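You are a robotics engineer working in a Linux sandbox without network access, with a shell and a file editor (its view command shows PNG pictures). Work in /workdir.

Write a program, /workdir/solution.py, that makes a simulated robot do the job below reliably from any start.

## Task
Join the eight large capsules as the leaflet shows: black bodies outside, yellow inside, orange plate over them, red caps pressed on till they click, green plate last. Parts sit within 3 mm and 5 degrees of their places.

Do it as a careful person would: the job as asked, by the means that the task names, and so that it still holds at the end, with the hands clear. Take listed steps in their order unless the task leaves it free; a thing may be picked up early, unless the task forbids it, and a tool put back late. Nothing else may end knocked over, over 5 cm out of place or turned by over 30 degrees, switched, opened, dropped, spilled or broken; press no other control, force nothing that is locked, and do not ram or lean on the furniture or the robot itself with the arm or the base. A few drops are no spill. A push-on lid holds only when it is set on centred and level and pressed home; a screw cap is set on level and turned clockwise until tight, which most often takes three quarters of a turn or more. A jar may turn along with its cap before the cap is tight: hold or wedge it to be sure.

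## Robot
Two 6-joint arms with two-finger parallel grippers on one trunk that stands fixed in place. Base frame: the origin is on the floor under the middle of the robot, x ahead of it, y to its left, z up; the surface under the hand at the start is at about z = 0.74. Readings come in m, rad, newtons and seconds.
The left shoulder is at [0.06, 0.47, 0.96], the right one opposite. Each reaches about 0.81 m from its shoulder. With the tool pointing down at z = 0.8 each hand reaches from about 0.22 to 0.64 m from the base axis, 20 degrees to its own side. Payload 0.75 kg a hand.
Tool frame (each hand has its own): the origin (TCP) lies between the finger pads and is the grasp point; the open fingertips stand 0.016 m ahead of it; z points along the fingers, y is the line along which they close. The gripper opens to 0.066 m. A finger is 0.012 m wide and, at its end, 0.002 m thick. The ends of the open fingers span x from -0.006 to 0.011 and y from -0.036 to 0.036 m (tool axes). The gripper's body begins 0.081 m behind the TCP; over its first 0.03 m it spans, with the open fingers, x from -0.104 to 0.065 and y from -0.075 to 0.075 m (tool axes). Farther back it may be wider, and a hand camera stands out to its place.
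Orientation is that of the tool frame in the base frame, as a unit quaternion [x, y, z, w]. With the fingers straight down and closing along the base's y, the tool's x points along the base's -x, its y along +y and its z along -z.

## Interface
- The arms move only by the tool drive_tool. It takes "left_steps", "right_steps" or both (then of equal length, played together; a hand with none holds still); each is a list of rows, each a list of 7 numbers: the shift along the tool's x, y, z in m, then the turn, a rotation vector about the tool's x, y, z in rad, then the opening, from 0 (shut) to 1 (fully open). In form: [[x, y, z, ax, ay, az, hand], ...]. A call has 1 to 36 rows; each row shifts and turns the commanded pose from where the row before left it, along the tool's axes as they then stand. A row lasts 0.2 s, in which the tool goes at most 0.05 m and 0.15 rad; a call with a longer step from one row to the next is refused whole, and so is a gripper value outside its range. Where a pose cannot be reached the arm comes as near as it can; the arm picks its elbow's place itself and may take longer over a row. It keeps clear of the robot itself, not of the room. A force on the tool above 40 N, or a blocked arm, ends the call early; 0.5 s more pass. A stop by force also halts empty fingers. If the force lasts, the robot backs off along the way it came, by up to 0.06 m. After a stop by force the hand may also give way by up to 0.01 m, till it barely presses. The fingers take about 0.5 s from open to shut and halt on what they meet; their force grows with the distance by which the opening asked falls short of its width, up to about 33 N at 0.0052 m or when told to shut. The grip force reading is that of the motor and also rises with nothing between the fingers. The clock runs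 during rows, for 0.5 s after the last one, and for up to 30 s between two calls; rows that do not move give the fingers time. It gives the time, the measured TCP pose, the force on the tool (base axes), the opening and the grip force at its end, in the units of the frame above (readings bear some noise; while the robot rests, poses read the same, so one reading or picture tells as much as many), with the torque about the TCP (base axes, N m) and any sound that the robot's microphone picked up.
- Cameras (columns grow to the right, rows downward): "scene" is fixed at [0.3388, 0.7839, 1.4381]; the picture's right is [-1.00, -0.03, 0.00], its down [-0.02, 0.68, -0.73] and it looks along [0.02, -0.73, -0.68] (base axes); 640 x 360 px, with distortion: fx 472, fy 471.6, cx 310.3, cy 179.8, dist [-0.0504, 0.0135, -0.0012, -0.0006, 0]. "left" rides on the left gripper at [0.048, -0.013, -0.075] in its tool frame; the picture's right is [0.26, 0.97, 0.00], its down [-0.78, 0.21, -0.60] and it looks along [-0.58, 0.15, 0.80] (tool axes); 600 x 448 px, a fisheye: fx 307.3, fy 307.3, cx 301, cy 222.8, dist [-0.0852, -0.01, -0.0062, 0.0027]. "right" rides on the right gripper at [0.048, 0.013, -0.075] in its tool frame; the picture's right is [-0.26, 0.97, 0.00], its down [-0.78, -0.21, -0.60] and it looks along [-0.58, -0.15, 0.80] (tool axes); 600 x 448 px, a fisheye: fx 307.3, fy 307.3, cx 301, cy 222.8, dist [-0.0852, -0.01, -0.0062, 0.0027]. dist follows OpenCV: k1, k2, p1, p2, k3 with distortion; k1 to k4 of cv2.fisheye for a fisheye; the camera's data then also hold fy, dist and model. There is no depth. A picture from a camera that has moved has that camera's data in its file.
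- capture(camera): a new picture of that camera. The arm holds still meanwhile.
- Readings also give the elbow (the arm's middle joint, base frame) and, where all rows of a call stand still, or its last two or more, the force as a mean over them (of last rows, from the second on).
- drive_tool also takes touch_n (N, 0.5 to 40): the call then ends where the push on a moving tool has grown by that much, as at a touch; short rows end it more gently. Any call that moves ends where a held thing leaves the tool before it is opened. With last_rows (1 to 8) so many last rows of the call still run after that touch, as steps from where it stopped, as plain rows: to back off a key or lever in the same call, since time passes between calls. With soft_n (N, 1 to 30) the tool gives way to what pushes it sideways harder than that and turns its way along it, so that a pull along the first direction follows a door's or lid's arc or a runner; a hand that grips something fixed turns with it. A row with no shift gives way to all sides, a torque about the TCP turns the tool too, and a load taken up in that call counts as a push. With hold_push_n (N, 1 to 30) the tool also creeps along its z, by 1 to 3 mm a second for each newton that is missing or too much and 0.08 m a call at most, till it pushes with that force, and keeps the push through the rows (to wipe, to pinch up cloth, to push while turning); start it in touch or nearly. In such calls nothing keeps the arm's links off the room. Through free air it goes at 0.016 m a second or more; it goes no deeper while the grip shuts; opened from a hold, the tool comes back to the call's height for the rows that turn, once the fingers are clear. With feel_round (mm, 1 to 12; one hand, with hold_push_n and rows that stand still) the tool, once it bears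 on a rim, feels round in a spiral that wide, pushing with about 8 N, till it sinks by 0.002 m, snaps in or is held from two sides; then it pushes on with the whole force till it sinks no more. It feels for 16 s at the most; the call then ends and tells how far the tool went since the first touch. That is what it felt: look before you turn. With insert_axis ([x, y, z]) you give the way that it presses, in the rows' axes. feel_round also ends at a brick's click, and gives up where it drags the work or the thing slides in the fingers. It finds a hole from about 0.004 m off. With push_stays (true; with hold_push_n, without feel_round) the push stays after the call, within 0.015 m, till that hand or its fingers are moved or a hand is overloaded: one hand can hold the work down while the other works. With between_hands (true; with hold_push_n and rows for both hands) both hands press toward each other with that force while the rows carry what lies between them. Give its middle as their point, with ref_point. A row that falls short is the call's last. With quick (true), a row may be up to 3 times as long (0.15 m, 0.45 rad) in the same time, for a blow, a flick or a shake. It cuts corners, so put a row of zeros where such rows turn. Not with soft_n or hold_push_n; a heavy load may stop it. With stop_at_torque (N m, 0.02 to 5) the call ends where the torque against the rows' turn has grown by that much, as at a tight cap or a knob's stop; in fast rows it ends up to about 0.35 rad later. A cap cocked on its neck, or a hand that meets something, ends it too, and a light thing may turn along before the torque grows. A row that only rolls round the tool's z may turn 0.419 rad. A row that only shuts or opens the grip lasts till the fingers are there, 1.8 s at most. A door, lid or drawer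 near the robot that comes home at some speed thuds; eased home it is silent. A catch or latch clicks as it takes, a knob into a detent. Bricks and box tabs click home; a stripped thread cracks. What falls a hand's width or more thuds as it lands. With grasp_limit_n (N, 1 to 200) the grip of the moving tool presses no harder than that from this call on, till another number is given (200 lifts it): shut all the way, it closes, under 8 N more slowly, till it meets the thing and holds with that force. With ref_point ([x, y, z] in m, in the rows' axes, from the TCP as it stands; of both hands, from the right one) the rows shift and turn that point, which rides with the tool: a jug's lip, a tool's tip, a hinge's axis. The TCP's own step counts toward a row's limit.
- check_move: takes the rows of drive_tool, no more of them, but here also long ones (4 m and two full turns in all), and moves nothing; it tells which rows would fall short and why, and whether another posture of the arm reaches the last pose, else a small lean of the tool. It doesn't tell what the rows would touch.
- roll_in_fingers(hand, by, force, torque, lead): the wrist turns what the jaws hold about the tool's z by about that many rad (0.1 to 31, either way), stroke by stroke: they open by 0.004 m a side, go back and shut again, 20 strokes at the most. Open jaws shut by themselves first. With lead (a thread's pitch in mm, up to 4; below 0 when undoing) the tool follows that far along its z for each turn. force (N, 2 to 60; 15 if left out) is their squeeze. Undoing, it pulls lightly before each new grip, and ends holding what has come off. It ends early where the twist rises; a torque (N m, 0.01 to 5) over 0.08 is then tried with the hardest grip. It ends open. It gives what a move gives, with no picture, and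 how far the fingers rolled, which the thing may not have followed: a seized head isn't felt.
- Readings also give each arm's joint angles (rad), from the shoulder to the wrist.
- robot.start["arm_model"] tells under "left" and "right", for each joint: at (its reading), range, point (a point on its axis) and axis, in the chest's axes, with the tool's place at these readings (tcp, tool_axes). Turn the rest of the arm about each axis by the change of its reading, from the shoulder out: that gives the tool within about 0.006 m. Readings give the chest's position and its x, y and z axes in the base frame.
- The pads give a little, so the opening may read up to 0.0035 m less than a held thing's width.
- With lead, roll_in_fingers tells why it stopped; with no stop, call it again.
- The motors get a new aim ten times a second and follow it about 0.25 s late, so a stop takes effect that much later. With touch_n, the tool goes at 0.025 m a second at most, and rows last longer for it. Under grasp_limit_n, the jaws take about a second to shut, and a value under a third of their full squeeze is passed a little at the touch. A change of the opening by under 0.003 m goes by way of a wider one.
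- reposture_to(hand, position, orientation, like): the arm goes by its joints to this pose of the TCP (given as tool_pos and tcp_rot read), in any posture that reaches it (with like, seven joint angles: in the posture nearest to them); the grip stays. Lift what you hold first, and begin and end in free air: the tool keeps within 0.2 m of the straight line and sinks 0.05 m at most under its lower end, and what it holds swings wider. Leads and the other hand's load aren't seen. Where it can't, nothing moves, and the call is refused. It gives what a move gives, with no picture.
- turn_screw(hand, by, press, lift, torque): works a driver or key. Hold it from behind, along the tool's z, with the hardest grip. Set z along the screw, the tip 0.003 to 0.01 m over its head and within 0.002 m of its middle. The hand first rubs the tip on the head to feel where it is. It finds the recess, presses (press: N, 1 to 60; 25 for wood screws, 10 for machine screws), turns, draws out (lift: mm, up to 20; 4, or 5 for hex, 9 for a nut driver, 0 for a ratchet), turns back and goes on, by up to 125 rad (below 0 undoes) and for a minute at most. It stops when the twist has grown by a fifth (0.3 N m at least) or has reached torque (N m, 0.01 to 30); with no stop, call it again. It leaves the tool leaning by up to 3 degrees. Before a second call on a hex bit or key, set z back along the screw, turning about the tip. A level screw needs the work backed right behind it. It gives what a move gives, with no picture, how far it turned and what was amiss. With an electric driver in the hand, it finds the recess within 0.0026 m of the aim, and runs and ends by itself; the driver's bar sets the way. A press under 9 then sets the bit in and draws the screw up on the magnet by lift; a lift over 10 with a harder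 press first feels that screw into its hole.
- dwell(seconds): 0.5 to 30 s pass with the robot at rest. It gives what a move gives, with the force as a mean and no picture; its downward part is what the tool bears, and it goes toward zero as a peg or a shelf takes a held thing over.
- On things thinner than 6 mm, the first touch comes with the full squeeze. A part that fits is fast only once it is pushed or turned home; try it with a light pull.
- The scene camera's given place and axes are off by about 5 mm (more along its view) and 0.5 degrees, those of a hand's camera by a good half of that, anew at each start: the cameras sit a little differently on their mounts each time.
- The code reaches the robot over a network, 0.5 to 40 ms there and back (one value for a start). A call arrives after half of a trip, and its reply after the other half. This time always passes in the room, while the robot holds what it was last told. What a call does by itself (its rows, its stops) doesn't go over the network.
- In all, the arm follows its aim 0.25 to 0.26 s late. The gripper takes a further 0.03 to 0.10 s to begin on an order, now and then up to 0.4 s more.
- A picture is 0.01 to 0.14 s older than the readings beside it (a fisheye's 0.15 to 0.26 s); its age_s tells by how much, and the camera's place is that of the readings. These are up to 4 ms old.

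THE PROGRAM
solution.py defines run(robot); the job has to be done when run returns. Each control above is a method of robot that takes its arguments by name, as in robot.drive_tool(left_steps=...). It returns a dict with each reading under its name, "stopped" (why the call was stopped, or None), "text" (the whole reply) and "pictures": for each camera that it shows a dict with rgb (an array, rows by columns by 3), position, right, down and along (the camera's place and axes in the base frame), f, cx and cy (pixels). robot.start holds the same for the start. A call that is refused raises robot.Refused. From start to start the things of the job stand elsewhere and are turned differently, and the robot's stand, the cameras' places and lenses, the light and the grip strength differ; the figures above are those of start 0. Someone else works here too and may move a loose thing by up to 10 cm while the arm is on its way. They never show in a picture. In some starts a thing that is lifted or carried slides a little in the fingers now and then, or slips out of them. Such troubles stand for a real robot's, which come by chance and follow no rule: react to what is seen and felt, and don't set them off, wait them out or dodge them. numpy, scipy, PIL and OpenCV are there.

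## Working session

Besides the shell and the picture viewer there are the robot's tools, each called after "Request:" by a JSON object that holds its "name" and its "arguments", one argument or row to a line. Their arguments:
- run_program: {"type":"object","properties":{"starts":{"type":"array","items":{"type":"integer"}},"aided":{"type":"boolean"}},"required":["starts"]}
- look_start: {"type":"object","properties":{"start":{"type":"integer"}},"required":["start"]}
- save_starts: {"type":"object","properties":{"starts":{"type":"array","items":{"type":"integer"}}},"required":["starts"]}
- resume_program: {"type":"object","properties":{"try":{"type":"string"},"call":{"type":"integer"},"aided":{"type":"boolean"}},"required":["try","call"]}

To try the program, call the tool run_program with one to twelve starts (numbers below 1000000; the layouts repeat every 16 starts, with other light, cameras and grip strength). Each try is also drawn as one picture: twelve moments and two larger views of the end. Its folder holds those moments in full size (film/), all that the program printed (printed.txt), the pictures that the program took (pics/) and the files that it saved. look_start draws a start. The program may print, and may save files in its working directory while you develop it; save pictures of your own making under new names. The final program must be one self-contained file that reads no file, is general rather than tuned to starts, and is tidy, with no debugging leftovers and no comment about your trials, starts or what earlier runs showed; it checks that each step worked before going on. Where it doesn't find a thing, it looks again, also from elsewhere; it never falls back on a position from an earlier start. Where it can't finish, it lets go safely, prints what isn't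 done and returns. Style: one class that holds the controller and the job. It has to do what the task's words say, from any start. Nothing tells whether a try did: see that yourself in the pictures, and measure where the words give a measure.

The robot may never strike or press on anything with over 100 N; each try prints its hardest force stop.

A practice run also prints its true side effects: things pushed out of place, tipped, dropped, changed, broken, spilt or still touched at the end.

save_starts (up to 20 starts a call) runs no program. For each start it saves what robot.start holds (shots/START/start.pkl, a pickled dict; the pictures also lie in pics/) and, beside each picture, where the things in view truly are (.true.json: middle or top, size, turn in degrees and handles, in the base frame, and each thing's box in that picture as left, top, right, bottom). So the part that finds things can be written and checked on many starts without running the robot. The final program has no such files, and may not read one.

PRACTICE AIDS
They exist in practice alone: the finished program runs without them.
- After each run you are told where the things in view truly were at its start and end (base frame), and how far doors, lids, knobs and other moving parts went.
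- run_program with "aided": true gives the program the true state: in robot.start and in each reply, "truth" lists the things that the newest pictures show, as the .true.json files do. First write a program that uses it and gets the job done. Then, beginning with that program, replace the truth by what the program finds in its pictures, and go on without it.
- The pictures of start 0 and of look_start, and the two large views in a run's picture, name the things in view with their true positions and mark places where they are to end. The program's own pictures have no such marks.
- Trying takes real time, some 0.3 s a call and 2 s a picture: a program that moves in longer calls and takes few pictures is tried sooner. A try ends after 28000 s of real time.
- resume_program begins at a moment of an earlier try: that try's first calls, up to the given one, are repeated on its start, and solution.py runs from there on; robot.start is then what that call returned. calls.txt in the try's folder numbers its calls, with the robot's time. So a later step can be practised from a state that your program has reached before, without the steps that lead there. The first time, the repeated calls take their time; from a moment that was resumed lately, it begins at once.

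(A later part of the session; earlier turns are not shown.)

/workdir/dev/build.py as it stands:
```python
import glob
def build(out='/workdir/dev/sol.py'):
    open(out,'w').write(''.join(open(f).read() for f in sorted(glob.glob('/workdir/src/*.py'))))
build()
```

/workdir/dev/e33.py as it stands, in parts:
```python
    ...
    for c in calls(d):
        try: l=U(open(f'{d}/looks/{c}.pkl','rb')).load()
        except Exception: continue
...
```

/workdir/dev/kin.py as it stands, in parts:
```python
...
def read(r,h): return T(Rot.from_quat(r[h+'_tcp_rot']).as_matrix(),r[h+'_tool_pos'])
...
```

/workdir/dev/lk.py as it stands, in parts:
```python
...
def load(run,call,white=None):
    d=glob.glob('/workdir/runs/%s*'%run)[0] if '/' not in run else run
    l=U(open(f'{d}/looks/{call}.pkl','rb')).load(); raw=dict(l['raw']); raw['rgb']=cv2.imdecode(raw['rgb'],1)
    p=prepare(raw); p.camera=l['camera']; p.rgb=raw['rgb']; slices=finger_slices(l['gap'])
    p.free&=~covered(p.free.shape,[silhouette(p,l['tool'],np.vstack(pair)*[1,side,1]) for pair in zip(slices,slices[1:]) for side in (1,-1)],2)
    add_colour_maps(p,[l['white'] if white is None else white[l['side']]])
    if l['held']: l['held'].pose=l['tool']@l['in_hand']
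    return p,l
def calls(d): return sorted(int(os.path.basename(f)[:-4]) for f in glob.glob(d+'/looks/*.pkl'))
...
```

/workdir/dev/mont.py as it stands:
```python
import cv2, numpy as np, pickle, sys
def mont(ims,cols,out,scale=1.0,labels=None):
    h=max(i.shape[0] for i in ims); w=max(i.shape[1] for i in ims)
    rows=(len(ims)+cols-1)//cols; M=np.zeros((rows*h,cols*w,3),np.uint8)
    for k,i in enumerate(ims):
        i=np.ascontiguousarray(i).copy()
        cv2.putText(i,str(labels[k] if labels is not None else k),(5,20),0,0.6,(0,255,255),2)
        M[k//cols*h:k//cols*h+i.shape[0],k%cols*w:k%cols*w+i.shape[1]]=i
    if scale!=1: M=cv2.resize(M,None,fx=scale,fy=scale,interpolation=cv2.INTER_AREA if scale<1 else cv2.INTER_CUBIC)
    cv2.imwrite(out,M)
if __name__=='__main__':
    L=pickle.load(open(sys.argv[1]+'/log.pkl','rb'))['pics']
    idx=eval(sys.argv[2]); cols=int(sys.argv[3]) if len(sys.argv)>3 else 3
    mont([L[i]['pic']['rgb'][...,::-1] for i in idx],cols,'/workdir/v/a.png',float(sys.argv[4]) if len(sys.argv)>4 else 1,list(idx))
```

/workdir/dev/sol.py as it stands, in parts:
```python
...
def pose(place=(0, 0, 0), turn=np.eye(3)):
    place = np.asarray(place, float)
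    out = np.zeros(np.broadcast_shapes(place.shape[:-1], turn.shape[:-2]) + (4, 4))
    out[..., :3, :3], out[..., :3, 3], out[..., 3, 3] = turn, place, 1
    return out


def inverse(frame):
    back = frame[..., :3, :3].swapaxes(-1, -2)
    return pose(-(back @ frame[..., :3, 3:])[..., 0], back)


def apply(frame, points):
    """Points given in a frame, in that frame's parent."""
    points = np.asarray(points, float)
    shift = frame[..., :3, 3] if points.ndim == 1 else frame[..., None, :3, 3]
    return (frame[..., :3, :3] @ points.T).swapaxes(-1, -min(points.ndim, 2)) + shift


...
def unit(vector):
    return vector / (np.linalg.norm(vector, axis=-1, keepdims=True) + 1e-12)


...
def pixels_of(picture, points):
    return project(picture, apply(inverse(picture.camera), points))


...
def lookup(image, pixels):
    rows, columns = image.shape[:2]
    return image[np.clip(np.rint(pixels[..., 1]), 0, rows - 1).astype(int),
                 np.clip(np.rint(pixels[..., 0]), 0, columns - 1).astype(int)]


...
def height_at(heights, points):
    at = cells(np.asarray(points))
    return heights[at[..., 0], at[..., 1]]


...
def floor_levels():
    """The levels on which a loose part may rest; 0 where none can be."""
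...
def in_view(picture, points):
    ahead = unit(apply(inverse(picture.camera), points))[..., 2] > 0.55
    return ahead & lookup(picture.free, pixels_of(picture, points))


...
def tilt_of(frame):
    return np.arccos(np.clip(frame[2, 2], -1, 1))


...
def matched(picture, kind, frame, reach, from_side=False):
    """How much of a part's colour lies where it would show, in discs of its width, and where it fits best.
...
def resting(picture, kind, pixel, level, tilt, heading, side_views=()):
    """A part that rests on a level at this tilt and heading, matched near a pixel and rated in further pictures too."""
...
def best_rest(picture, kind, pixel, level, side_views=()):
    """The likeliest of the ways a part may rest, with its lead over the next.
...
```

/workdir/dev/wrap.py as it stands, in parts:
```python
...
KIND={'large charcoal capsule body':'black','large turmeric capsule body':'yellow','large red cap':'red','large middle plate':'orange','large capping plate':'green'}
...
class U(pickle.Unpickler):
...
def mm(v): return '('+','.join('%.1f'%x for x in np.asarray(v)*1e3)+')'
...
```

```bash
cd /workdir; sed -n 1,22p runs/037_start99/dev.log | cut -c1-330; echo ...; awk '$1>=380 && $1<=400' runs/037_start99/dev.log | cut -c1-250;  awk '$1>=480 && $1<=500' runs/037_start99/dev.log | cut -c1-250; awk '$1>=700 && $1<=770' runs/037_start99/dev.log | cut -c1-250; cat dev/lk.py
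```

```text
  38    84 base err (6.0,-4.9,-0.0) things y(-154, 286) b(-191, 110) b(80, 209) b(45, 203) r(175, -116) g(20, -336) r(-73, -108) r(-158, -154) r(-77, -153) r(-63, -352) y(136, -40) r(-145, -210) r(69, -35) b(-190, 64) y(97, 66) y(102, 9)
  38    84 STEP 0 yellow
  38    84 EARLY red (68.6,-35.1,762.2)
  41    98   inspect (69.0,-34.9,762.2) lead 0.31 true-est(0.0,-0.1,-0.2) tilt 0/0
  41    98   route right cost 2.0 via (-160.0,-64.0,762.2) pitch -25
  44   109   confirm sc 0.75 moved (0.2,-0.3,0.0) true-est(-0.2,0.2,-0.2) tilt 0/0
  46   111   confirm sc 0.80 moved (-0.2,0.3,0.0) true-est(-0.0,-0.1,-0.2) tilt 0/0
  48   114   settle n 2 (-0.1,0.9,0.7)
  53   120   hold gap 16.0 sc 16 sh 0.34 chg (0.2,-0.1,0.2) [-0.  0. -0.] true-est(0.1,-0.4,0.6) tilt 0/0
  55   126   hold gap 15.9 sc 17 sh 0.36 chg (-0.1,0.0,0.0) [0. 0. 0.] true-est(-0.1,-0.2,0.6) tilt 1/0
  57   128   hold gap 15.9 sc 15 sh 0.32 chg (-0.1,0.0,-0.0) [-0.  0. -0.] true-est(-0.4,-0.6,-0.1) tilt 2/1
  60   132 SETBACK do_step the right hand is blocked
  62   134   hold gap 15.8 sc 19 sh 0.40 chg (2.0,-0.2,0.8) [-0.  -0.1 -0. ] true-est(0.6,0.0,0.6) tilt 20/1
  64   136   hold gap 15.8 sc 18 sh 0.40 chg (-0.0,-0.0,0.0) [-0. -0. -0.] true-est(-0.1,1.1,2.0) tilt 19/0
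  66   138   hold gap 15.8 sc 15 sh 0.33 chg (-0.0,-0.2,-0.0) [-0. -0. -0.] true-est(0.7,0.6,2.2) tilt 20/0
  69   142 SETBACK set_aside the right hand is blocked
  75   155 STEP 0 yellow
  78   168   inspect (102.0,8.1,769.0) lead 1.58 true-est(-0.0,-0.1,0.0) tilt 0/0
  78   168   route left cost 0.3 final pitch -35
  80   172   confirm sc 1.16 moved (0.2,0.2,0.0) true-est(-0.2,-0.3,0.0) tilt 0/0
  82   173   confirm sc 1.26 moved (0.4,-0.1,0.0) true-est(-0.6,-0.2,0.0) tilt 0/0
  85   177   settle n 3 (0.9,0.3,0.2)
...
 382   634   lower left 2.2  (1.3,-0.6,41.3)-1 (-0.6,0.6,33.6)0 (1.4,-0.8,36.3)2 (-1.0,0.5,25.5)1 (-0.4,0.3,19.9)-3 (-0.1,-0.3,19.7)-3 (-0.4,-0.5,15.5)4 (-0.3,-0.2,11.5)3 (-0.5,0.0,4.8)2 (-0.1,-0.2,4.7)-2 (-0.1,-0.3,2.2)7 (0.0,-0.4,2.2)7
 386   638   is_seated True sc 30 sh 0.21 true-est(0.0,0.0,0.0) tilt 0/0
 386   638   seated true-est(0.0,0.0,0.0) tilt 0/0
 386   638 STEP 9 red
 386   638 SEARCH red
 482   834   settle n 4 (-0.5,-0.2,-0.2)
 488   841   lower left -1.8 click (0.6,0.8,18.9)-1 (0.6,0.3,15.8)2 (0.4,0.4,12.1)3 (-1.2,-0.8,6.0)2 (0.3,0.4,3.0)2 (0.1,1.0,0.6)2 (1.4,1.0,-1.8)6
 492   845   seated true-est(1.0,1.0,0.5) tilt 0/0
 492   845 STEP 11 red
 494   849 SETBACK do_step the red part is not where it was seen
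 495   851 STEP 11 red
 497   856   inspect (167.9,-117.1,749.3) lead 0.22 true-est(1.1,0.1,-0.3) tilt 117/116
 497   856   route right cost 8.6 via (-160.0,-244.0,761.3) pitch 46
 499   870    look sc 9 sh 0.58 step (-0.7,0.0,-0.5)
 499   870   confirm sc 0.95 moved (0.0,0.0,0.0) true-est(1.1,0.1,-0.3) tilt 117/116
 700  1192   hold gap 16.1 sc 24 sh 0.50 chg (0.0,-0.0,0.0) [0. 0. 0.] true-est(29.3,0.9,-14.3) tilt 0/0
 702  1194   hold gap 16.1 sc 23 sh 0.49 chg (-0.0,-0.0,0.0) [-0. -0. -0.] true-est(26.6,-2.0,-19.6) tilt 0/0
 706  1199   settle n 4 (0.4,0.5,1.3)
 711  1205   lower left 10.9  (1.2,1.7,20.3)-1 (1.7,0.8,20.4)1 (0.8,-0.5,14.2)2 (0.3,-1.3,11.4)4 (0.4,-1.4,11.1)5 (0.7,-0.2,10.9)6
 713  1206   hold gap 16.1 sc 24 sh 0.52 chg (0.0,0.0,-0.0) [0. 0. 0.] true-est(26.9,-0.8,-20.4) tilt 0/0
 715  1207   hold gap 16.1 sc 23 sh 0.49 chg (-0.0,-0.0,0.0) [0. 0. 0.] true-est(26.0,0.9,-17.8) tilt 0/0
 716  1209   settle n 1 (0.2,0.7,1.8)
 724  1218   lower left -2.6 click (0.9,1.9,20.9)-0 (0.0,0.4,17.7)2 (-1.0,-0.8,13.3)2 (-1.7,-2.0,9.3)2 (0.4,0.0,4.7)2 (0.0,0.3,1.7)3 (-0.5,-0.6,-0.6)2 (0.5,1.4,-1.1)3 (0.2,1.6,-2.6)6
 728  1222   seated true-est(28.0,0.0,0.5) tilt 0/0
 728  1222 STEP 16 red
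 728  1222 SEARCH red
 764  1327   inspect (23.2,-336.7,756.1) lead 0.00 true-est(-0.2,0.7,-0.1) tilt 6/5
 764  1327   found []
 764  1327 SETBACK do_step no loose red part is in sight
 765  1329 STEP 16 red
 765  1329 SEARCH red
"""lk.py RUN call,call,... [cols scale crop] : overlays of believed things on looks"""
import build,sys
from wrap import *
from mont import mont
def load(run,call,white=None):
    d=glob.glob('/workdir/runs/%s*'%run)[0] if '/' not in run else run
    l=U(open(f'{d}/looks/{call}.pkl','rb')).load(); raw=dict(l['raw']); raw['rgb']=cv2.imdecode(raw['rgb'],1)
    p=prepare(raw); p.camera=l['camera']; p.rgb=raw['rgb']; slices=finger_slices(l['gap'])
    p.free&=~covered(p.free.shape,[silhouette(p,l['tool'],np.vstack(pair)*[1,side,1]) for pair in zip(slices,slices[1:]) for side in (1,-1)],2)
    add_colour_maps(p,[l['white'] if white is None else white[l['side']]])
    if l['held']: l['held'].pose=l['tool']@l['in_hand']
    return p,l
def calls(d): return sorted(int(os.path.basename(f)[:-4]) for f in glob.glob(d+'/looks/*.pkl'))
def whites(d):
    W={'left':[],'right':[]}
    for c in calls(d)[:14]:
        p,l=load(d,c); W[l['side']]+=board_colour(p)
    return {k:np.median(v,0) for k,v in W.items()}
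def draw(p,l,scale=1,extra=(),over=True):
    im=cv2.resize(p.rgb,None,fx=scale,fy=scale,interpolation=cv2.INTER_CUBIC)
    def poly(px,c): cv2.polylines(im,[np.rint(((px+.5)*scale-.5)*16).astype(np.int32)],True,c,1,cv2.LINE_AA,4)
    if over:
        for t in l['things']+([l['held']] if l['held'] else [])+list(extra):
            if unit(apply(inverse(p.camera),t.pose[:3,3]))[2]<0.4: continue
            if t.kind in PLATES:
                for q in pixels_of(p,apply(t.pose,t.shape.edges[:,:3])): cv2.circle(im,tuple(np.rint((q+.5)*scale-.5).astype(int).tolist()),1,(0,255,255),-1)
            else: poly(silhouette(p,t.pose,t.shape.hull),(0,255,255))
    return im
if __name__=='__main__':
    cv2.imwrite('/workdir/v/a.png',np.zeros((8,8),np.uint8))
    a=sys.argv; cols=int(a[3]) if len(a)>3 else 2; sc=float(a[4]) if len(a)>4 else 1; crop=eval(a[5]) if len(a)>5 else None; ims=[]
    for c in a[2].split(','):
        p,l=load(a[1],c.strip('n')); im=draw(p,l,sc,over='n' not in c)
        if crop: x0,y0,x1,y1=(int(v*sc) for v in crop); im=im[y0:y1,x0:x1].copy()
        cv2.putText(im,c,(4,14),0,0.5,(255,0,255),1); ims.append(im)
    while len(ims)%cols: ims.append(ims[0]*0)
    cv2.imwrite('/workdir/v/a.png',np.vstack([np.hstack(ims[i:i+cols]) for i in range(0,len(ims),cols)])[...,::-1])
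```

```bash
cd /workdir; head -3 runs/037_start103/dev.log | cut -c1-400; awk '$1>=470 && $1<=645' runs/037_start103/dev.log | cut -c1-200 | grep -v "hold gap\|settle"
```

```text
  39    90 base err (-6.8,4.5,-0.0) things o(-128, -4) g(64, -364) b(105, 185) r(51, -274) r(-130, -339) y(-182, 25) y(-85, -127) y(75, -109) r(-181, -40) r(28, -147) r(67, -226) r(81, 14) r(-208, -93) r(170, -152) y(-160, 168) b(-53, 259) b(30, 287) b(-79, 353)
  39    90 STEP 0 yellow
  42   104   inspect (74.6,-108.6,769.0) lead 1.51 true-est(0.4,-0.4,0.0) tilt 0/0
 470   760   confirm sc 0.89 moved (-0.7,-0.6,0.0) true-est(-27.8,-55.1,-12.2) tilt 0/0
 496   796   lower left -1.9 click (0.7,-0.1,18.7)-0 (0.7,-0.8,14.8)2 (0.2,-1.6,11.9)3 (0.7,-1.4,11.0)5 (0.1,-1.7,4.9)2 (0.3,0.7,-0.5)4 (0.9,1.2,-1.9)5
 500   800   seated true-est(-1.0,-37.0,0.5) tilt 0/0
 500   800 STEP 12 red
 502   803    look sc 2 sh 0.04 step (-0.0,0.0,-0.0)
 502   803   inspect (170.0,-151.4,749.3) lead 0.23 true-est(-102.0,-73.6,12.7) tilt 0/116
 502   803   route right cost 17.2 via (-160.0,-148.0,761.3) pitch -26
 504   813    look sc 0 sh 0.01 step (0.0,0.0,-0.0)
 504   813   confirm sc 1.58 moved (-1.6,1.2,0.0) true-est(-100.4,-74.8,12.7) tilt 0/116
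 506   816    look sc 8 sh 0.48 step (0.6,0.0,-0.2)
 506   816   confirm sc -1.15 moved (0.0,0.0,0.0) true-est(-100.4,-74.8,12.7) tilt 0/116
 506   816 SETBACK do_step the red part has moved
 507   818 STEP 12 red
 507   818 SEARCH red
 509   824    look sc 10 sh 0.42 step (-0.6,-0.0,-0.1)
 509   824   found ['(51.3,-273.6,762.2)', '(-129.6,-338.9,750.2)', '(69.1,-226.4,762.2)', '(-208.2,-95.1,750.2)', '(197.5,-235.1,750.2)']
 511   830   inspect (-207.1,-93.0,750.2) lead 0.24 true-est(-0.9,-1.0,-0.2) tilt 0/0
 511   830   route right cost 1.4 final pitch -19
 513   833    look sc 1 sh 0.11 step (0.0,0.1,-0.1)
 513   833   confirm sc 0.89 moved (0.1,-0.8,0.0) true-est(-1.0,-0.2,-0.2) tilt 0/0
 515   835    look sc 0 sh 0.00 step (0.0,0.0,0.0)
 515   835   confirm sc 0.75 moved (-0.5,0.7,0.0) true-est(-0.5,-0.8,-0.2) tilt 0/0
 524   847    look sc 0 sh 0.00 step (0.0,0.0,0.0)
 535   864   lower left -0.5 click (0.3,0.5,17.5)-1 (-0.1,0.8,14.9)2 (0.3,0.1,12.2)3 (1.5,-0.2,11.6)6 (0.2,-1.2,2.9)2 (0.6,1.2,-0.5)4
 539   868   seated true-est(1.0,1.0,0.5) tilt 0/0
 539   868 STEP 13 red
 541   871    look sc 9 sh 0.08 step (-0.0,-0.2,0.0)
 541   871   inspect (67.8,-226.9,762.2) lead 0.31 true-est(0.2,1.9,-0.2) tilt 0/0
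 541   871   route right cost 1.1 final pitch -25
 543   876   confirm sc 0.81 moved (0.3,2.0,0.0) true-est(-0.1,-0.1,-0.2) tilt 0/0
 545   878    look sc 4 sh 0.13 step (-0.1,0.0,0.1)
 545   878   confirm sc 0.79 moved (-0.6,0.2,0.0) true-est(0.5,-0.3,-0.2) tilt 0/0
 563   900   lower left -1.4 click (1.2,1.9,20.3)-1 (0.3,0.8,16.2)2 (-0.7,-0.4,12.6)2 (-1.4,-1.5,7.9)1 (2.0,0.2,4.8)-3 (0.4,0.6,0.2)3 (1.4,1.1,0.1)2 (1.1,1.5,-1.4)6
 567   904   seated true-est(1.0,0.0,0.5) tilt 0/0
 567   904 STEP 14 red
 569   907   inspect (52.7,-271.5,762.2) lead 0.32 true-est(-0.7,-0.5,-0.2) tilt 0/0
 569   907   route right cost 1.1 final pitch -25
 571   911   confirm sc 0.80 moved (-1.2,-0.1,0.0) true-est(0.5,-0.3,-0.2) tilt 0/0
 573   913    look sc 8 sh 0.18 step (0.1,0.2,0.0)
 573   913   confirm sc 0.77 moved (0.3,0.6,0.0) true-est(0.2,-0.9,-0.2) tilt 0/0
 583   926    look sc 10 sh 0.16 step (-0.2,-0.1,-0.1)
 595   941   lower left -0.5 click (0.7,1.3,19.0)-1 (-0.3,-0.2,14.5)1 (-1.6,-1.3,10.6)1 (-0.3,-0.1,6.0)3 (1.0,0.4,2.6)2 (0.1,1.3,-0.5)3
 599   945   seated true-est(1.0,1.0,0.5) tilt 0/0
 599   945 STEP 15 red
 601   949   inspect (197.4,-237.7,748.3) lead 0.08 true-est(-182.4,183.7,46.7) tilt 0/90
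 601   949   no route
 601   949 SETBACK do_step there is no way to take the red part
 602   951 STEP 15 red
 604   957    look sc 9 sh 0.10 step (0.4,-0.5,-0.4)
 604   957   inspect (-130.2,-339.2,750.2) lead 0.21 true-est(0.2,1.2,-0.2) tilt 0/0
 604   957   route right cost 1.1 final pitch -25
 606   962   confirm sc 0.91 moved (0.7,2.2,0.0) true-est(-0.6,-0.9,-0.2) tilt 0/0
 608   964    look sc 9 sh 0.40 step (-0.2,0.1,-0.2)
 608   964   confirm sc 0.78 moved (0.1,-0.3,0.0) true-est(-0.6,-0.7,-0.2) tilt 0/0
 615   973    look sc 0 sh 0.00 step (0.0,0.0,0.0)
 634   999   lower left -2.2 click (-1.1,-1.5,16.8)-2 (-0.4,-0.1,15.1)2 (-1.0,-1.0,8.3)2 (1.7,2.0,5.6)3 (-0.1,0.4,0.9)3 (1.0,0.0,-0.8)3 (0.8,1.0,-2.2)4
 638  1003   seated true-est(1.0,1.0,0.5) tilt 0/0
 638  1003 STEP 16 red
 640  1006   inspect (197.7,-237.6,748.3) lead 0.08 true-est(-182.7,183.6,46.7) tilt 0/90
 640  1006   no route
 640  1006   FETCH
 640  1006 SETBACK do_step no hand gets at the red part
 641  1008 STEP 16 red
 643  1010   inspect (197.3,-237.4,748.3) lead 0.08 true-est(-182.3,183.4,46.7) tilt 0/90
 643  1010   no route
 643  1010   FETCH
 643  1010 SETBACK do_step no hand gets at the red part
 644  1012 STEP 16 red
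 644  1012 SEARCH red
```

```bash
cd /workdir/dev; ls ../runs/037_start103/looks | sort -n | awk -F. '$1>=500 && $1<=512 || $1==601' | tr '\n' ' '; python lk.py 037_start103 502,504,506,509,601,640 3 0.8
```

```text
500.pkl 502.pkl 504.pkl 506.pkl 509.pkl 511.pkl 601.pkl 
```

View /workdir/v/a.png

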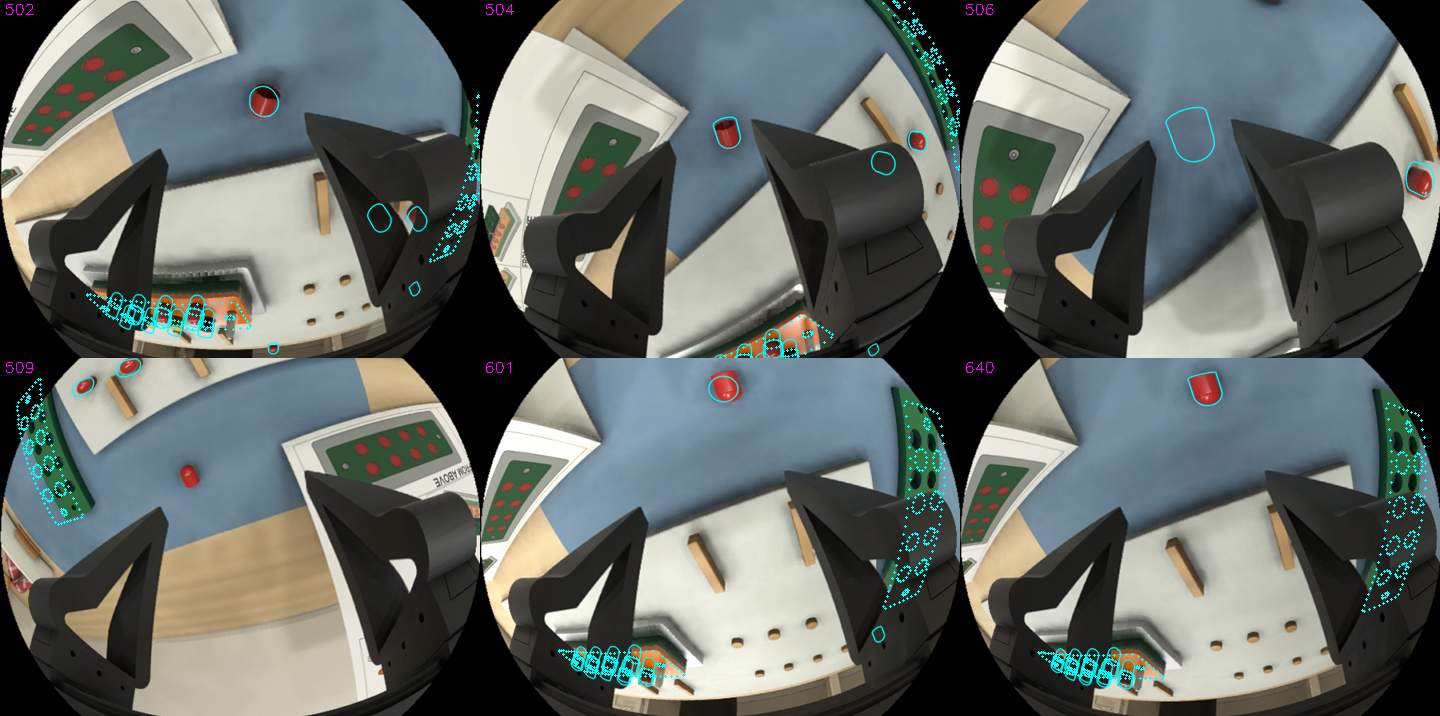

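```bash
cd /workdir/dev; cat > e47.py <<'EOF'
from lk import *
d=glob.glob('/workdir/runs/037_start99')[0]; P0=np.array([.247-.47,-.036-.01,.75]); ims=[]
for c in calls(d):
    l=U(open(f'{d}/looks/{c}.pkl','rb')).load()
    if l['caller']!='view' or c>810: continue
    v=apply(inverse(l['camera']),P0)
    if unit(v)[2]<0.55: continue
    p,l=load(d,c); px=pixels_of(p,P0)
    if not lookup(p.unhidden,px): continue
    s=p.camera[:3,3]-P0
    print(c,l['side'],px.round(),'dist %.2f steep %.2f'%(np.linalg.norm(s),unit(s)[2]),'red %.2f'%lookup(p.maps['red'],px), [mm(t.pose[:3,3]) for t in l['things'] if t.kind=='red' and np.linalg.norm(t.pose[:3,3]-P0)<.04])
    im=cv2.resize(cv2.getRectSubPix(p.rgb,(100,100),tuple(px.tolist())),None,fx=2,fy=2); cv2.putText(im,str(c),(4,14),0,.5,(255,0,255)); ims.append(im)
ims=ims[:18]
while len(ims)%6: ims.append(ims[0]*0)
cv2.imwrite('/workdir/v/a.png',np.vstack([np.hstack(ims[i:i+6]) for i in range(0,len(ims),6)])[...,::-1])
EOF
python e47.py
```

```text
6 right [189.  44.] dist 0.33 steep 0.83 red 1.00 []
12 right [124.  36.] dist 0.39 steep 0.70 red 1.00 []
18 right [364.  31.] dist 0.29 steep 0.95 red 1.00 []
36 left [132.  45.] dist 0.33 steep 0.84 red 1.00 []
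38 left [516. 245.] dist 0.42 steep 0.62 red 1.00 []
41 right [ 43. 246.] dist 0.33 steep 0.49 red 1.00 []
206 left [456. 122.] dist 0.21 steep 0.83 red 1.00 []
348 left [364. 372.] dist 0.30 steep 0.69 red 1.00 []
350 left [199. 372.] dist 0.31 steep 0.68 red 1.00 []
352 left [523. 103.] dist 0.32 steep 0.66 red 1.00 []
354 left [336.  14.] dist 0.26 steep 0.92 red 1.00 []
389 left [207. 233.] dist 0.28 steep 0.91 red 1.00 []
391 left [216. 340.] dist 0.32 steep 0.76 red 1.00 []
393 left [259. 379.] dist 0.41 steep 0.68 red 1.00 []
395 left [255. 402.] dist 0.40 steep 0.62 red 1.00 []
401 left [484. 130.] dist 0.30 steep 0.77 red 1.00 []
407 right [179.  12.] dist 0.27 steep 0.79 red 1.00 []
418 right [338.  39.] dist 0.25 steep 0.97 red 1.00 []
456 right [ 92. 114.] dist 0.23 steep 0.71 red 1.00 []
494 right [ 81. 123.] dist 0.24 steep 0.68 red 1.00 []
520 right [ 55. 163.] dist 0.26 steep 0.60 red 1.00 []
543 right [476. 131.] dist 0.18 steep 0.88 red 1.00 []
574 right [ 35. 177.] dist 0.32 steep 0.52 red 1.00 []
638 right [ 90. 190.] dist 0.24 steep 0.68 red 1.00 []
733 right [143. 198.] dist 0.31 steep 0.80 red 1.00 []
743 right [467. 137.] dist 0.25 steep 0.89 red 1.00 []
745 right [ 71. 197.] dist 0.40 steep 0.62 red 1.00 []
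748 left [182. 306.] dist 0.29 steep 0.78 red 1.00 []
750 left [203. 381.] dist 0.43 steep 0.66 red 1.00 []
759 left [83. 89.] dist 0.29 steep 0.78 red 1.00 []
761 left [513. 241.] dist 0.42 steep 0.63 red 1.00 []
769 right [446.  29.] dist 0.31 steep 0.88 red 1.00 []
780 right [272.  30.] dist 0.29 steep 0.93 red 1.00 []
785 left [424.  50.] dist 0.30 steep 0.84 red 1.00 []
787 left [331. 397.] dist 0.43 steep 0.59 red 1.00 []
798 left [528. 108.] dist 0.42 steep 0.60 red 1.00 []
807 right [255. 257.] dist 0.29 steep 0.90 red 1.00 []
```

View /workdir/v/a.png

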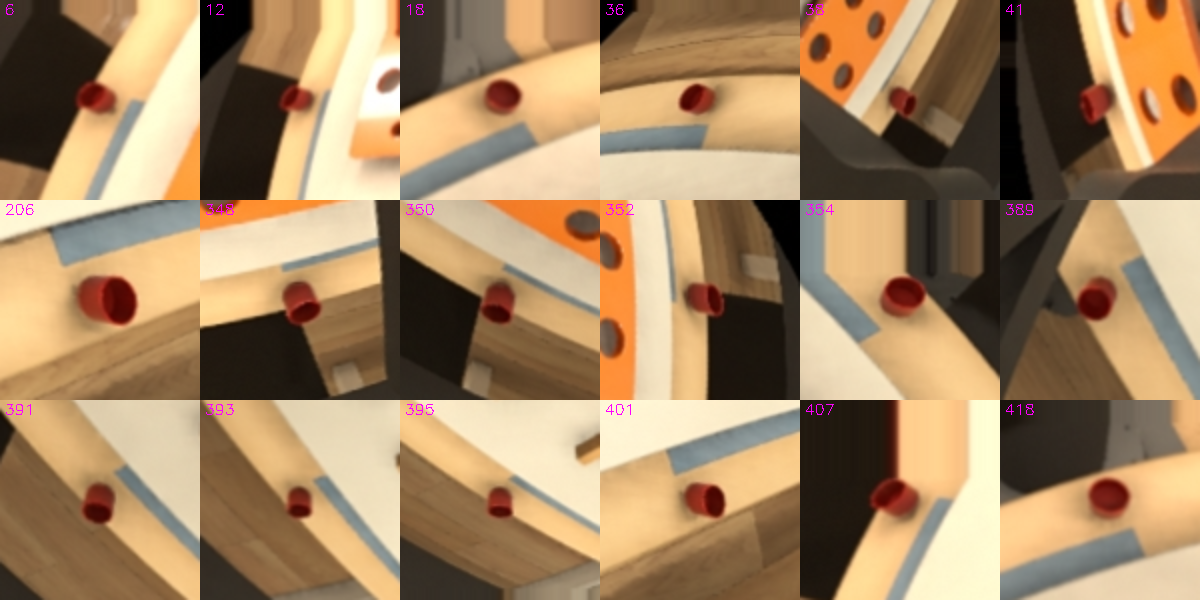

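```bash
cd /workdir/dev; cat > e48.py <<'EOF'
from lk import *
d=glob.glob('/workdir/runs/037_start99')[0]; P0=np.array([.247-.47,-.036-.01,.75])
for c in (6,18,36,206,389,401,418,543,743,807):
    p,l=load(d,c); px=pixels_of(p,P0)
    r=resting(p,'red',px,TABLE,0,0); b=best_rest(p,'red',px,TABLE)
    print(c,'upright %.2f'%r.score,'side %.2f'%matched(p,'red',r.pose,3,True)[0],'best %.2f tilt %d'%(b.score,np.degrees(tilt_of(b.pose))),'hollow',lookup(p.maps['hollow'],px).round(2))
EOF
python e48.py
```

```text
6 upright 0.37 side 0.92 best 2.12 tilt 180 hollow 0.2
18 upright 0.22 side 0.53 best 1.39 tilt 180 hollow 0.23
36 upright 0.19 side 0.63 best 1.77 tilt 152 hollow 0.58
206 upright 0.39 side 0.99 best 2.22 tilt 180 hollow 0.0
389 upright 0.25 side 0.91 best 2.34 tilt 180 hollow 1.0
401 upright 0.29 side 0.75 best 1.86 tilt 180 hollow 0.0
418 upright 0.23 side 0.67 best 1.50 tilt 180 hollow 0.41
543 upright 0.27 side 0.87 best 2.17 tilt 180 hollow 1.0
743 upright 0.19 side 0.72 best 1.97 tilt 180 hollow 1.0
807 upright 0.31 side 0.94 best 2.25 tilt 180 hollow 1.0
```

```bash
cd /workdir/dev; cat > e49.py <<'EOF'
from lk import *
import collections
R=collections.defaultdict(list)
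for d in sorted(glob.glob('/workdir/runs/03[67]_start*')):
    n=int(d.split('start')[1])
    if n%16 not in (3,5,7,11,12,13,14): continue
    for c in calls(d)[:14]:
        p,l=load(d,c)
        for t in l['truth'] or []:
            k=KIND.get(t['name'])
            if k not in PARTS: continue
            P0=t['centre']-l['O']; s=p.camera[:3,3]-P0
            if not in_view(p,P0[None])[0] or unit(s)[2]<0.6 or (t['tilt']<20 and np.random.rand()>0.15): continue
            px=pixels_of(p,P0)
            if not lookup(p.unhidden,px+np.array([[12,0],[-12,0],[0,12],[0,-12]])).all(): continue
            lev=float(height_at(floor_levels(),P0)) or TABLE
            r=resting(p,k,px,lev,0,0); u=resting(p,k,px,lev,np.pi,0)
            R[k,int(round(t['tilt']/30)*30)].append((r.score,u.score,matched(p,k,r.pose,3,True)[0]))
for k,v in sorted(R.items()):
    v=np.array(v); print(k,len(v),'upright %.2f down %.2f plain %.2f max2 %.2f max3 %.2f'%(*(v>.45).mean(0),(v[:,:2].max(1)>.45).mean(),(v.max(1)>.45).mean()),np.percentile(v,10,axis=0).round(2).tolist())
EOF
python e49.py
```

```text
('black', 0) 37 upright 1.00 down 1.00 plain 1.00 max2 1.00 max3 1.00 [0.77, 0.87, 0.77]
('black', 90) 9 upright 0.67 down 0.67 plain 0.67 max2 0.67 max3 0.67 [0.33, 0.34, 0.3]
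('red', 0) 51 upright 0.92 down 0.41 plain 0.92 max2 0.92 max3 0.92 [0.55, 0.3, 0.57]
('red', 120) 14 upright 1.00 down 0.93 plain 1.00 max2 1.00 max3 1.00 [0.82, 0.66, 0.84]
('red', 150) 16 upright 0.56 down 1.00 plain 1.00 max2 1.00 max3 1.00 [0.2, 0.76, 0.64]
('red', 180) 12 upright 0.25 down 1.00 plain 1.00 max2 1.00 max3 1.00 [0.19, 0.68, 0.54]
('yellow', 0) 41 upright 0.93 down 0.95 plain 0.93 max2 0.95 max3 0.95 [0.52, 0.6, 0.54]
```

```bash
cd /workdir/dev; cat > e50.py <<'EOF'
from lk import *
rows=[]
for d in sorted(glob.glob('/workdir/runs/03[3567]_start*')):
    first=open(d+'/dev.log').read().split('STEP')[0]
    out=[];W=[]
    for c in calls(d)[:14]:
        p,l=load(d,c)
        pts=np.array([(x-.125,y,.77) for x in (-.025,0,.025) for y in (-.072,-.036,0,.036,.072)])
        ok=in_view(p,pts)&(unit(p.camera[:3,3]-pts)[:,2]>.55)
        if ok.sum()<8: continue
        f=lookup(p.features,pixels_of(p,pts[ok]))-l['white']
        out.append(np.r_[np.median(f[:,1]/2-f[:,2]),np.median(f[:,2]),np.median(f[:,1]/2+f[:,2]),lookup(p.maps['orange'],pixels_of(p,pts[ok])).mean()]); W.append(l['white'][0])
    out=np.array(out); rows.append((out[:,3].mean(),os.path.basename(d),' o(' in first,' g(' in first,np.percentile(out[:,0],[10,50,90]).round(2).tolist(),np.median(out[:,1:3],0).round(2).tolist(),round(float(np.median(W)),2)))
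for r in sorted(rows)[:12]: print('%.2f'%r[0],*r[1:])
print(len(rows),sum(r[2] for r in rows),sum(r[3] for r in rows))
EOF
python e50.py; python lk.py 037_start99 n18,n36,n57,n62 2 0.9
```

```text
0.21 037_start99 False True [0.27, 0.4, 0.43] [0.07999999821186066, 0.47999998927116394] 5.57
0.31 035_start65 False True [0.38, 0.42, 0.44] [0.10000000149011612, 0.6399999856948853] 5.54
0.33 033_start34 False True [0.28, 0.44, 0.46] [0.05000000074505806, 0.550000011920929] 5.36
0.36 035_start71 True True [0.18, 0.42, 0.51] [0.07000000029802322, 0.5699999928474426] 5.36
0.36 033_start35 False True [0.24, 0.44, 0.48] [0.05999999865889549, 0.5600000023841858] 5.45
0.39 037_start109 True True [0.29, 0.44, 0.48] [0.05999999865889549, 0.5] 5.53
0.39 036_start83 True True [0.3, 0.42, 0.47] [0.09000000357627869, 0.6600000262260437] 5.55
0.46 035_start76 False True [0.38, 0.47, 0.48] [0.07000000029802322, 0.6100000143051147] 5.45
0.49 033_start42 True True [0.27, 0.49, 0.51] [0.09000000357627869, 0.699999988079071] 5.58
0.51 037_start106 True True [0.37, 0.49, 0.5] [0.09000000357627869, 0.6800000071525574] 5.51
0.53 036_start84 True True [0.24, 0.47, 0.54] [0.10999999940395355, 0.7599999904632568] 5.49
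0.53 037_start97 True True [0.34, 0.48, 0.61] [0.2800000011920929, 0.9800000190734863] 5.56
48 43 48
```

View /workdir/v/a.png

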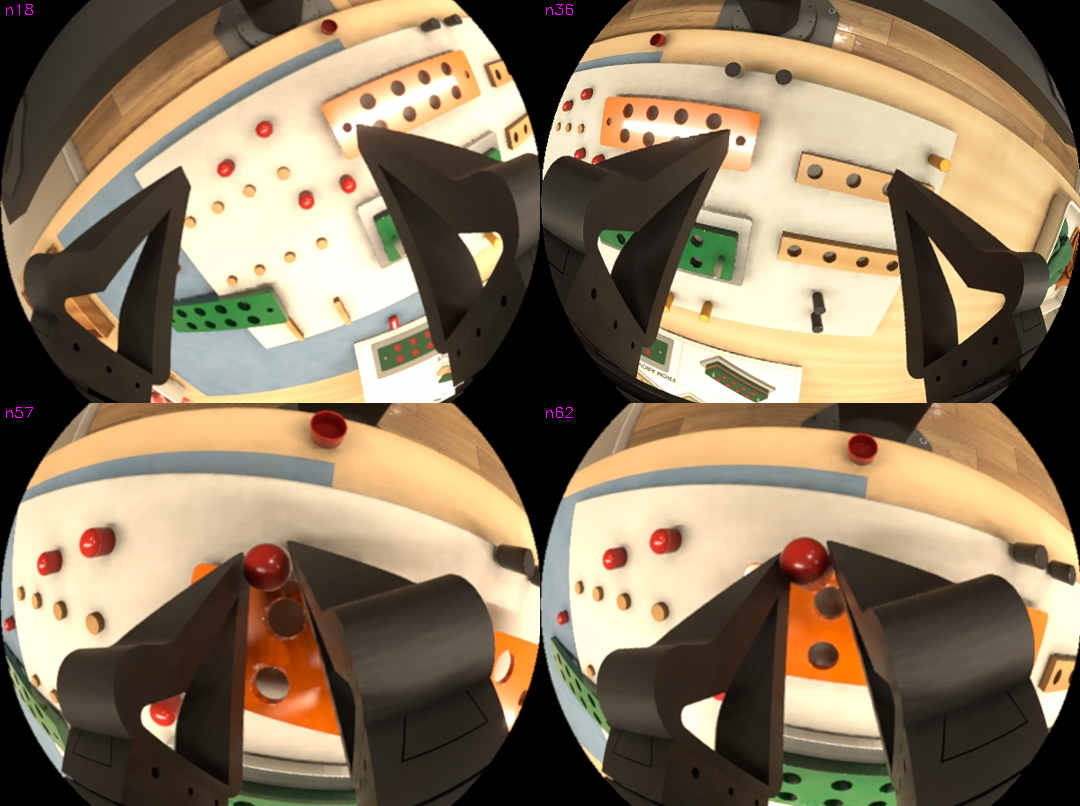

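```bash
cd /workdir; for s in 97 102 106 107 111; do echo == $s; sed -n '/STEP 17/,$p' runs/037_start$s/dev.log | grep "route\|lower\|is_seated\|LOOSEN\|held at\|settle\|SETB" | cut -c1-190 | tail -n 19; done
```

```text
== 97
 748  1203   lower left 5.8  (0.8,0.8,6.1)0 (0.5,0.9,5.8)4 (1.3,2.4,5.8)6
 753  1207   settle n 1 (0.8,0.7,0.3)
 755  1210   lower left 4.9  (1.7,2.1,5.4)1 (0.3,0.7,5.6)4 (1.9,2.1,4.9)6
 761  1227   route left cost 0.1 final pitch -23
 764  1232   settle n 0 (0.4,-0.1,-1.1)
 767  1235   settle n 1 (-0.0,-0.6,1.3)
 781  1259   settle n 4 (0.4,-0.2,-0.1)
 785  1263   lower left 19.3  (1.6,-0.9,34.9)-3 (1.0,-1.1,31.9)3 (-0.6,0.4,25.8)1 (-0.1,-0.1,23.9)1 (-0.2,0.2,19.3)2
 789  1266   is_seated False sc 50 sh 0.36 true-est(0.0,0.0,12.5) tilt 6/0
 791  1269   is_seated False sc 45 sh 0.34 true-est(0.0,0.0,12.5) tilt 6/0
 793  1277   is_seated False sc 44 sh 0.30 true-est(0.0,0.0,12.5) tilt 6/0
 795  1281   is_seated False sc 42 sh 0.40 true-est(0.0,0.0,12.5) tilt 6/0
 797  1286   is_seated False sc 45 sh 0.31 true-est(0.0,0.0,12.5) tilt 6/0
 797  1286   LOOSEN (0.4,-0.2,12.5) tilt 2.1
 803  1299   settle n 2 (0.3,-0.6,1.1)
 805  1301   settle n 0 (-0.8,0.0,-1.8)
 810  1308   settle n 1 (0.4,0.3,0.1)
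 811  1308    held at left [4, -2, -1] y -46 ('(0.0,1.0,20.5)', 2)
 816  1314   is_seated True sc 18 sh 0.13 true-est(0.0,0.0,-0.5) tilt 0/0
== 102
 689  1073   is_seated False sc 46 sh 0.34 true-est(0.0,0.0,10.5) tilt 7/0
 691  1078   is_seated False sc 39 sh 0.33 true-est(0.0,0.0,10.5) tilt 7/0
 693  1081   is_seated False sc 36 sh 0.31 true-est(0.0,0.0,10.5) tilt 7/0
 695  1087   is_seated False sc 49 sh 0.38 true-est(0.0,0.0,10.5) tilt 7/0
 695  1087   LOOSEN (0.6,-0.8,9.6) tilt 4.8
 700  1100   settle n 1 (0.5,0.3,-0.2)
 702  1102   settle n 0 (0.0,0.7,-1.1)
 706  1109   settle n 0 (0.3,-0.9,-0.9)
 707  1109    held at right [9, 7, -1] y -49 ('(0.0,0.0,19.5)', 0)
 712  1115   is_seated False sc 16 sh 0.12 true-est(0.0,0.0,11.5) tilt 7/0
 714  1118   is_seated False sc 12 sh 0.09 true-est(0.0,0.0,11.5) tilt 7/0
 716  1121   is_seated False sc 20 sh 0.15 true-est(0.0,0.0,11.5) tilt 7/0
 718  1124   is_seated False sc 11 sh 0.08 true-est(0.0,0.0,11.5) tilt 7/0
 718  1124   LOOSEN (-0.0,-0.1,11.1) tilt -5.2
 724  1133   settle n 3 (0.8,1.0,1.7)
 729  1139   settle n 3 (0.6,-0.0,0.4)
 734  1147   settle n 1 (-0.6,-0.4,-0.7)
 735  1147    held at right [2, 1, -3] y 48 ('(-1.0,0.0,19.5)', 1)
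 740  1153   is_seated True sc 21 sh 0.16 true-est(0.0,1.0,-0.5) tilt 0/0
== 106
 720  1178   is_seated False sc 0.06 true-est(28.0,0.0,0.5) tilt 0/0
 726  1200   route right cost 1.5 final pitch -44
 733  1211   settle n 4 (-1.2,-0.2,-1.7)
 737  1215   settle n 2 (0.1,0.0,0.1)
 747  1227   settle n 1 (-0.1,-0.5,-1.4)
 751  1232   lower left 19.0  (0.9,0.3,33.8)-1 (0.7,-0.6,31.6)2 (-0.3,-1.1,27.9)1 (0.1,-1.1,26.2)3 (0.4,0.3,19.0)2
 755  1236   is_seated False sc 56 sh 0.38 true-est(0.0,0.0,8.5) tilt 5/0
 758  1249   is_seated False sc 65 sh 0.45 true-est(0.0,0.0,8.5) tilt 5/0
 761  1258   is_seated False sc 53 sh 0.39 true-est(0.0,0.0,8.5) tilt 5/0
 763  1266   is_seated False sc 62 sh 0.44 true-est(0.0,0.0,8.5) tilt 5/0
 766  1275   is_seated False sc 46 sh 0.34 true-est(0.0,0.0,8.5) tilt 5/0
 766  1275   LOOSEN (0.4,-0.2,9.3) tilt 4.9
 771  1289   settle n 1 (-0.4,0.5,0.9)
 776  1294   settle n 3 (0.6,0.2,0.6)
 782  1304   settle n 2 (-0.6,0.4,-0.0)
 783  1304    held at left [12, -8, -3] y -49 ('(0.0,0.0,21.5)', 2)
 788  1311   is_seated True sc 33 sh 0.22 true-est(0.0,1.0,-0.5) tilt 0/0
== 107
1182  2001   is_seated False sc 43 sh 0.33 true-est(0.0,0.0,12.5) tilt 6/0
1184  2003   is_seated False sc 48 sh 0.35 true-est(0.0,0.0,12.5) tilt 6/0
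1186  2011   is_seated False sc 52 sh 0.36 true-est(0.0,0.0,12.5) tilt 6/0
1188  2015   is_seated False sc 42 sh 0.35 true-est(0.0,0.0,12.5) tilt 6/0
1188  2015   LOOSEN (0.0,0.0,11.8) tilt 2.9
1193  2029   settle n 1 (-0.0,-0.5,0.1)
1195  2031   settle n 0 (-0.0,0.5,0.5)
1199  2037   settle n 0 (-0.1,-0.8,-0.9)
1200  2037    held at right [-1, -1, 0] y -49 ('(0.0,0.0,20.5)', 1)
1205  2043   is_seated False sc 21 sh 0.16 true-est(0.0,0.0,13.5) tilt 6/0
1207  2047   is_seated False sc 24 sh 0.17 true-est(0.0,0.0,13.5) tilt 6/0
1209  2050   is_seated False sc 14 sh 0.10 true-est(0.0,0.0,13.5) tilt 6/0
1211  2055   is_seated False sc 21 sh 0.15 true-est(0.0,0.0,13.5) tilt 6/0
1211  2055   LOOSEN (-0.1,0.0,13.6) tilt -1.8
1217  2069   settle n 2 (1.1,0.1,0.3)
1220  2071   settle n 1 (0.6,-0.5,-0.5)
1224  2078   settle n 0 (-0.5,-0.1,-1.5)
1225  2078    held at right [-4, -3, -1] y 49 ('(0.0,0.0,18.5)', 2)
1230  2084   is_seated True sc 18 sh 0.13 true-est(0.0,0.0,-0.5) tilt 0/0
== 111
 748  1206   is_seated False sc 52 sh 0.37 true-est(0.0,0.0,11.5) tilt 6/0
 751  1216   is_seated False sc 66 sh 0.46 true-est(0.0,0.0,11.5) tilt 6/0
 753  1222   is_seated False sc 64 sh 0.48 true-est(0.0,0.0,11.5) tilt 6/0
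 755  1227   is_seated False sc 65 sh 0.45 true-est(0.0,0.0,11.5) tilt 6/0
 755  1227   LOOSEN (-0.0,-0.4,11.8) tilt 5.7
 761  1248   settle n 1 (-0.1,0.9,-1.2)
 768  1257   settle n 5 (0.9,0.8,0.5)
 772  1263   settle n 0 (0.1,0.5,1.4)
 773  1263    held at right [6, 4, 0] y -47 ('(0.0,1.0,21.5)', 1)
 779  1280   is_seated False sc 53 sh 0.38 true-est(0.0,0.0,13.5) tilt 7/0
 781  1282   is_seated False sc 47 sh 0.34 true-est(0.0,0.0,13.5) tilt 7/0
 784  1292   is_seated False sc 38 sh 0.29 true-est(0.0,0.0,13.5) tilt 7/0
 786  1298   is_seated False sc 48 sh 0.37 true-est(0.0,0.0,13.5) tilt 7/0
 786  1298   LOOSEN (-0.0,0.2,13.9) tilt 4.5
 792  1315   settle n 2 (0.3,-0.5,-1.7)
 795  1318   settle n 1 (-0.9,0.6,0.6)
 799  1324   settle n 0 (0.0,-0.1,0.5)
 800  1324    held at right [-8, -6, -2] y -47 ('(-1.0,-1.0,19.5)', 3)
 806  1340   is_seated True sc 22 sh 0.16 true-est(0.0,0.0,-0.5) tilt 0/0
```

```bash
cd /workdir; awk '$1>=425 && $1<=560' runs/037_start107/dev.log | grep -v "settle\|look sc" | cut -c1-175 | awk '!/hold gap/ || (++n%4==1)' | head -48; awk '$1>=930 && $1<=1030' runs/037_start107/dev.log | grep -v "settle\|look sc\|hold gap" | cut -c1-175 | head -24
```

```text
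 425   740   lower left 16.3  (1.3,1.3,19.0)-1 (1.0,1.3,16.3)5 (1.8,1.4,16.3)8
 427   742   hold gap 15.4 sc 7 sh 0.15 chg (0.0,-0.0,-0.0) [-0. -0.  0.] true-est(-0.3,0.4,-0.0) tilt 0/0
 436   752   lower left 15.4  (2.0,0.7,20.5)-0 (0.8,-0.1,16.0)3 (1.5,-0.7,15.8)5 (2.7,-1.1,15.4)8
 446   762   lower left 15.0  (1.8,0.7,18.9)-1 (0.2,-0.2,15.9)2 (-0.5,-0.6,15.2)3 (-0.4,-0.7,15.0)7
 448   764   hold gap 15.4 sc 7 sh 0.15 chg (-0.0,0.0,-0.0) [-0.  0. -0.] true-est(0.2,0.0,0.4) tilt 1/0
 455   771   lower left 15.9  (1.7,1.4,19.7)-0 (-0.2,0.9,16.5)2 (-0.5,0.6,16.0)5 (-0.5,0.1,15.9)7
 465   781   lower left 15.2  (1.0,1.0,18.4)-1 (-0.5,0.5,16.0)1 (-0.5,0.1,15.6)3 (-0.5,-0.1,15.2)7
 467   783   hold gap 15.4 sc 8 sh 0.18 chg (-0.0,-0.0,-0.0) [-0.  0. -0.] true-est(-0.0,-0.2,0.3) tilt 1/0
 473   789   lower left 16.3  (1.4,0.8,18.0)-1 (0.3,0.5,16.5)2 (0.1,0.3,16.2)6 (1.6,0.2,16.3)9
 483   799   lower left 15.3  (0.9,1.3,19.3)-2 (1.3,0.9,18.0)1 (2.2,1.4,15.8)3 (2.8,1.3,15.3)8
 485   800   hold gap 15.4 sc 8 sh 0.18 chg (0.0,-0.0,-0.0) [-0.  0. -0.] true-est(-0.2,-0.2,-0.2) tilt 1/1
 493   809   lower left 15.1  (1.7,0.9,20.7)0 (1.0,0.4,15.7)3 (1.6,0.5,15.4)6 (2.4,0.3,15.1)9
 503   819   lower left 15.8  (1.8,1.4,20.3)-0 (2.5,1.9,19.5)3 (2.1,1.7,15.9)5 (2.3,1.5,15.8)7
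 504   820 SETBACK do_step the red part does not go into its place
 506   822   hold gap 15.4 sc 7 sh 0.16 chg (0.1,-0.0,-0.0) [-0.  0. -0.] true-est(0.9,0.1,-0.8) tilt 1/1
 514   834   lower left 2.5  (2.4,2.8,4.2)-2 (-0.0,-0.0,2.6)6 (0.2,0.8,2.5)5
 517   838 STEP 9 red
 519   844   inspect (109.9,16.9,762.2) lead 0.30 true-est(-206.9,-138.9,-0.2) tilt 0/0
 519   844   route right cost 1.2 final pitch -29
 522   856   confirm sc 0.31 moved (0.0,0.0,0.0) true-est(-18.9,-79.9,-0.2) tilt 180/0
 522   856 SETBACK do_step the red part has moved
 523   857 STEP 9 red
 523   857 SEARCH red
 554   936   found ['(-192.5,-50.7,762.2)', '(-179.8,13.9,762.2)', '(-96.6,-121.5,762.2)', '(-155.9,-221.0,762.2)', '(-151.0,-371.0,750.2)', '(-205.8,-282.1,750.2)', '(-160.1,
 557   949 SETBACK do_step the red part is not where it was seen
 558   951 STEP 9 red
 558   951 SEARCH red
 932  1539   lower left -0.2 click (1.2,1.4,19.2)-2 (-0.1,0.6,14.9)3 (-1.1,-0.7,11.1)2 (-2.1,-1.8,7.4)2 (0.8,0.1,4.4)3 (0.8,0.1,0.7)2 (1.0,0.4,-0.2)4
 936  1543   seated true-est(1.0,1.0,0.5) tilt 0/0
 936  1543 STEP 16 red
 936  1543 SEARCH red
 940  1551   found ['(96.0,-62.9,762.2)']
 942  1556 SETBACK do_step the red part is not where it was seen
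 943  1557 STEP 16 red
 943  1557 SEARCH red
 979  1654   inspect (106.0,-299.9,758.3) lead 0.00 true-est(-0.0,-0.1,-0.3) tilt 0/0
 979  1654   found []
 979  1654 SETBACK do_step no loose red part is in sight
 980  1656 STEP 16 red
 980  1656 SEARCH red
 984  1664   found ['(96.8,-62.6,762.2)']
 986  1668 SETBACK do_step the red part is not where it was seen
 987  1669 STEP 16 red
 987  1669 SEARCH red
 989  1672   found ['(93.2,-63.1,762.2)']
 997  1684   SIDE 180 lead 0.00 -> 152 lead 0.15 calls 4
 997  1684   inspect (93.5,-67.7,762.1) lead 0.15 true-est(-2.5,4.7,-0.1) tilt 180/152
 997  1684   route right cost 7.2 via (-52.0,-280.0,761.3) pitch -7
 999  1697   confirm sc 1.26 moved (0.2,2.3,0.0) true-est(-2.7,2.4,-0.1) tilt 180/152
1001  1699   confirm sc 1.12 moved (-1.6,0.4,0.0) true-est(-1.1,2.0,-0.1) tilt 180/152
1016  1721   lower left 1.8  (1.3,1.4,5.3)-1 (-0.7,-0.3,1.8)4
```

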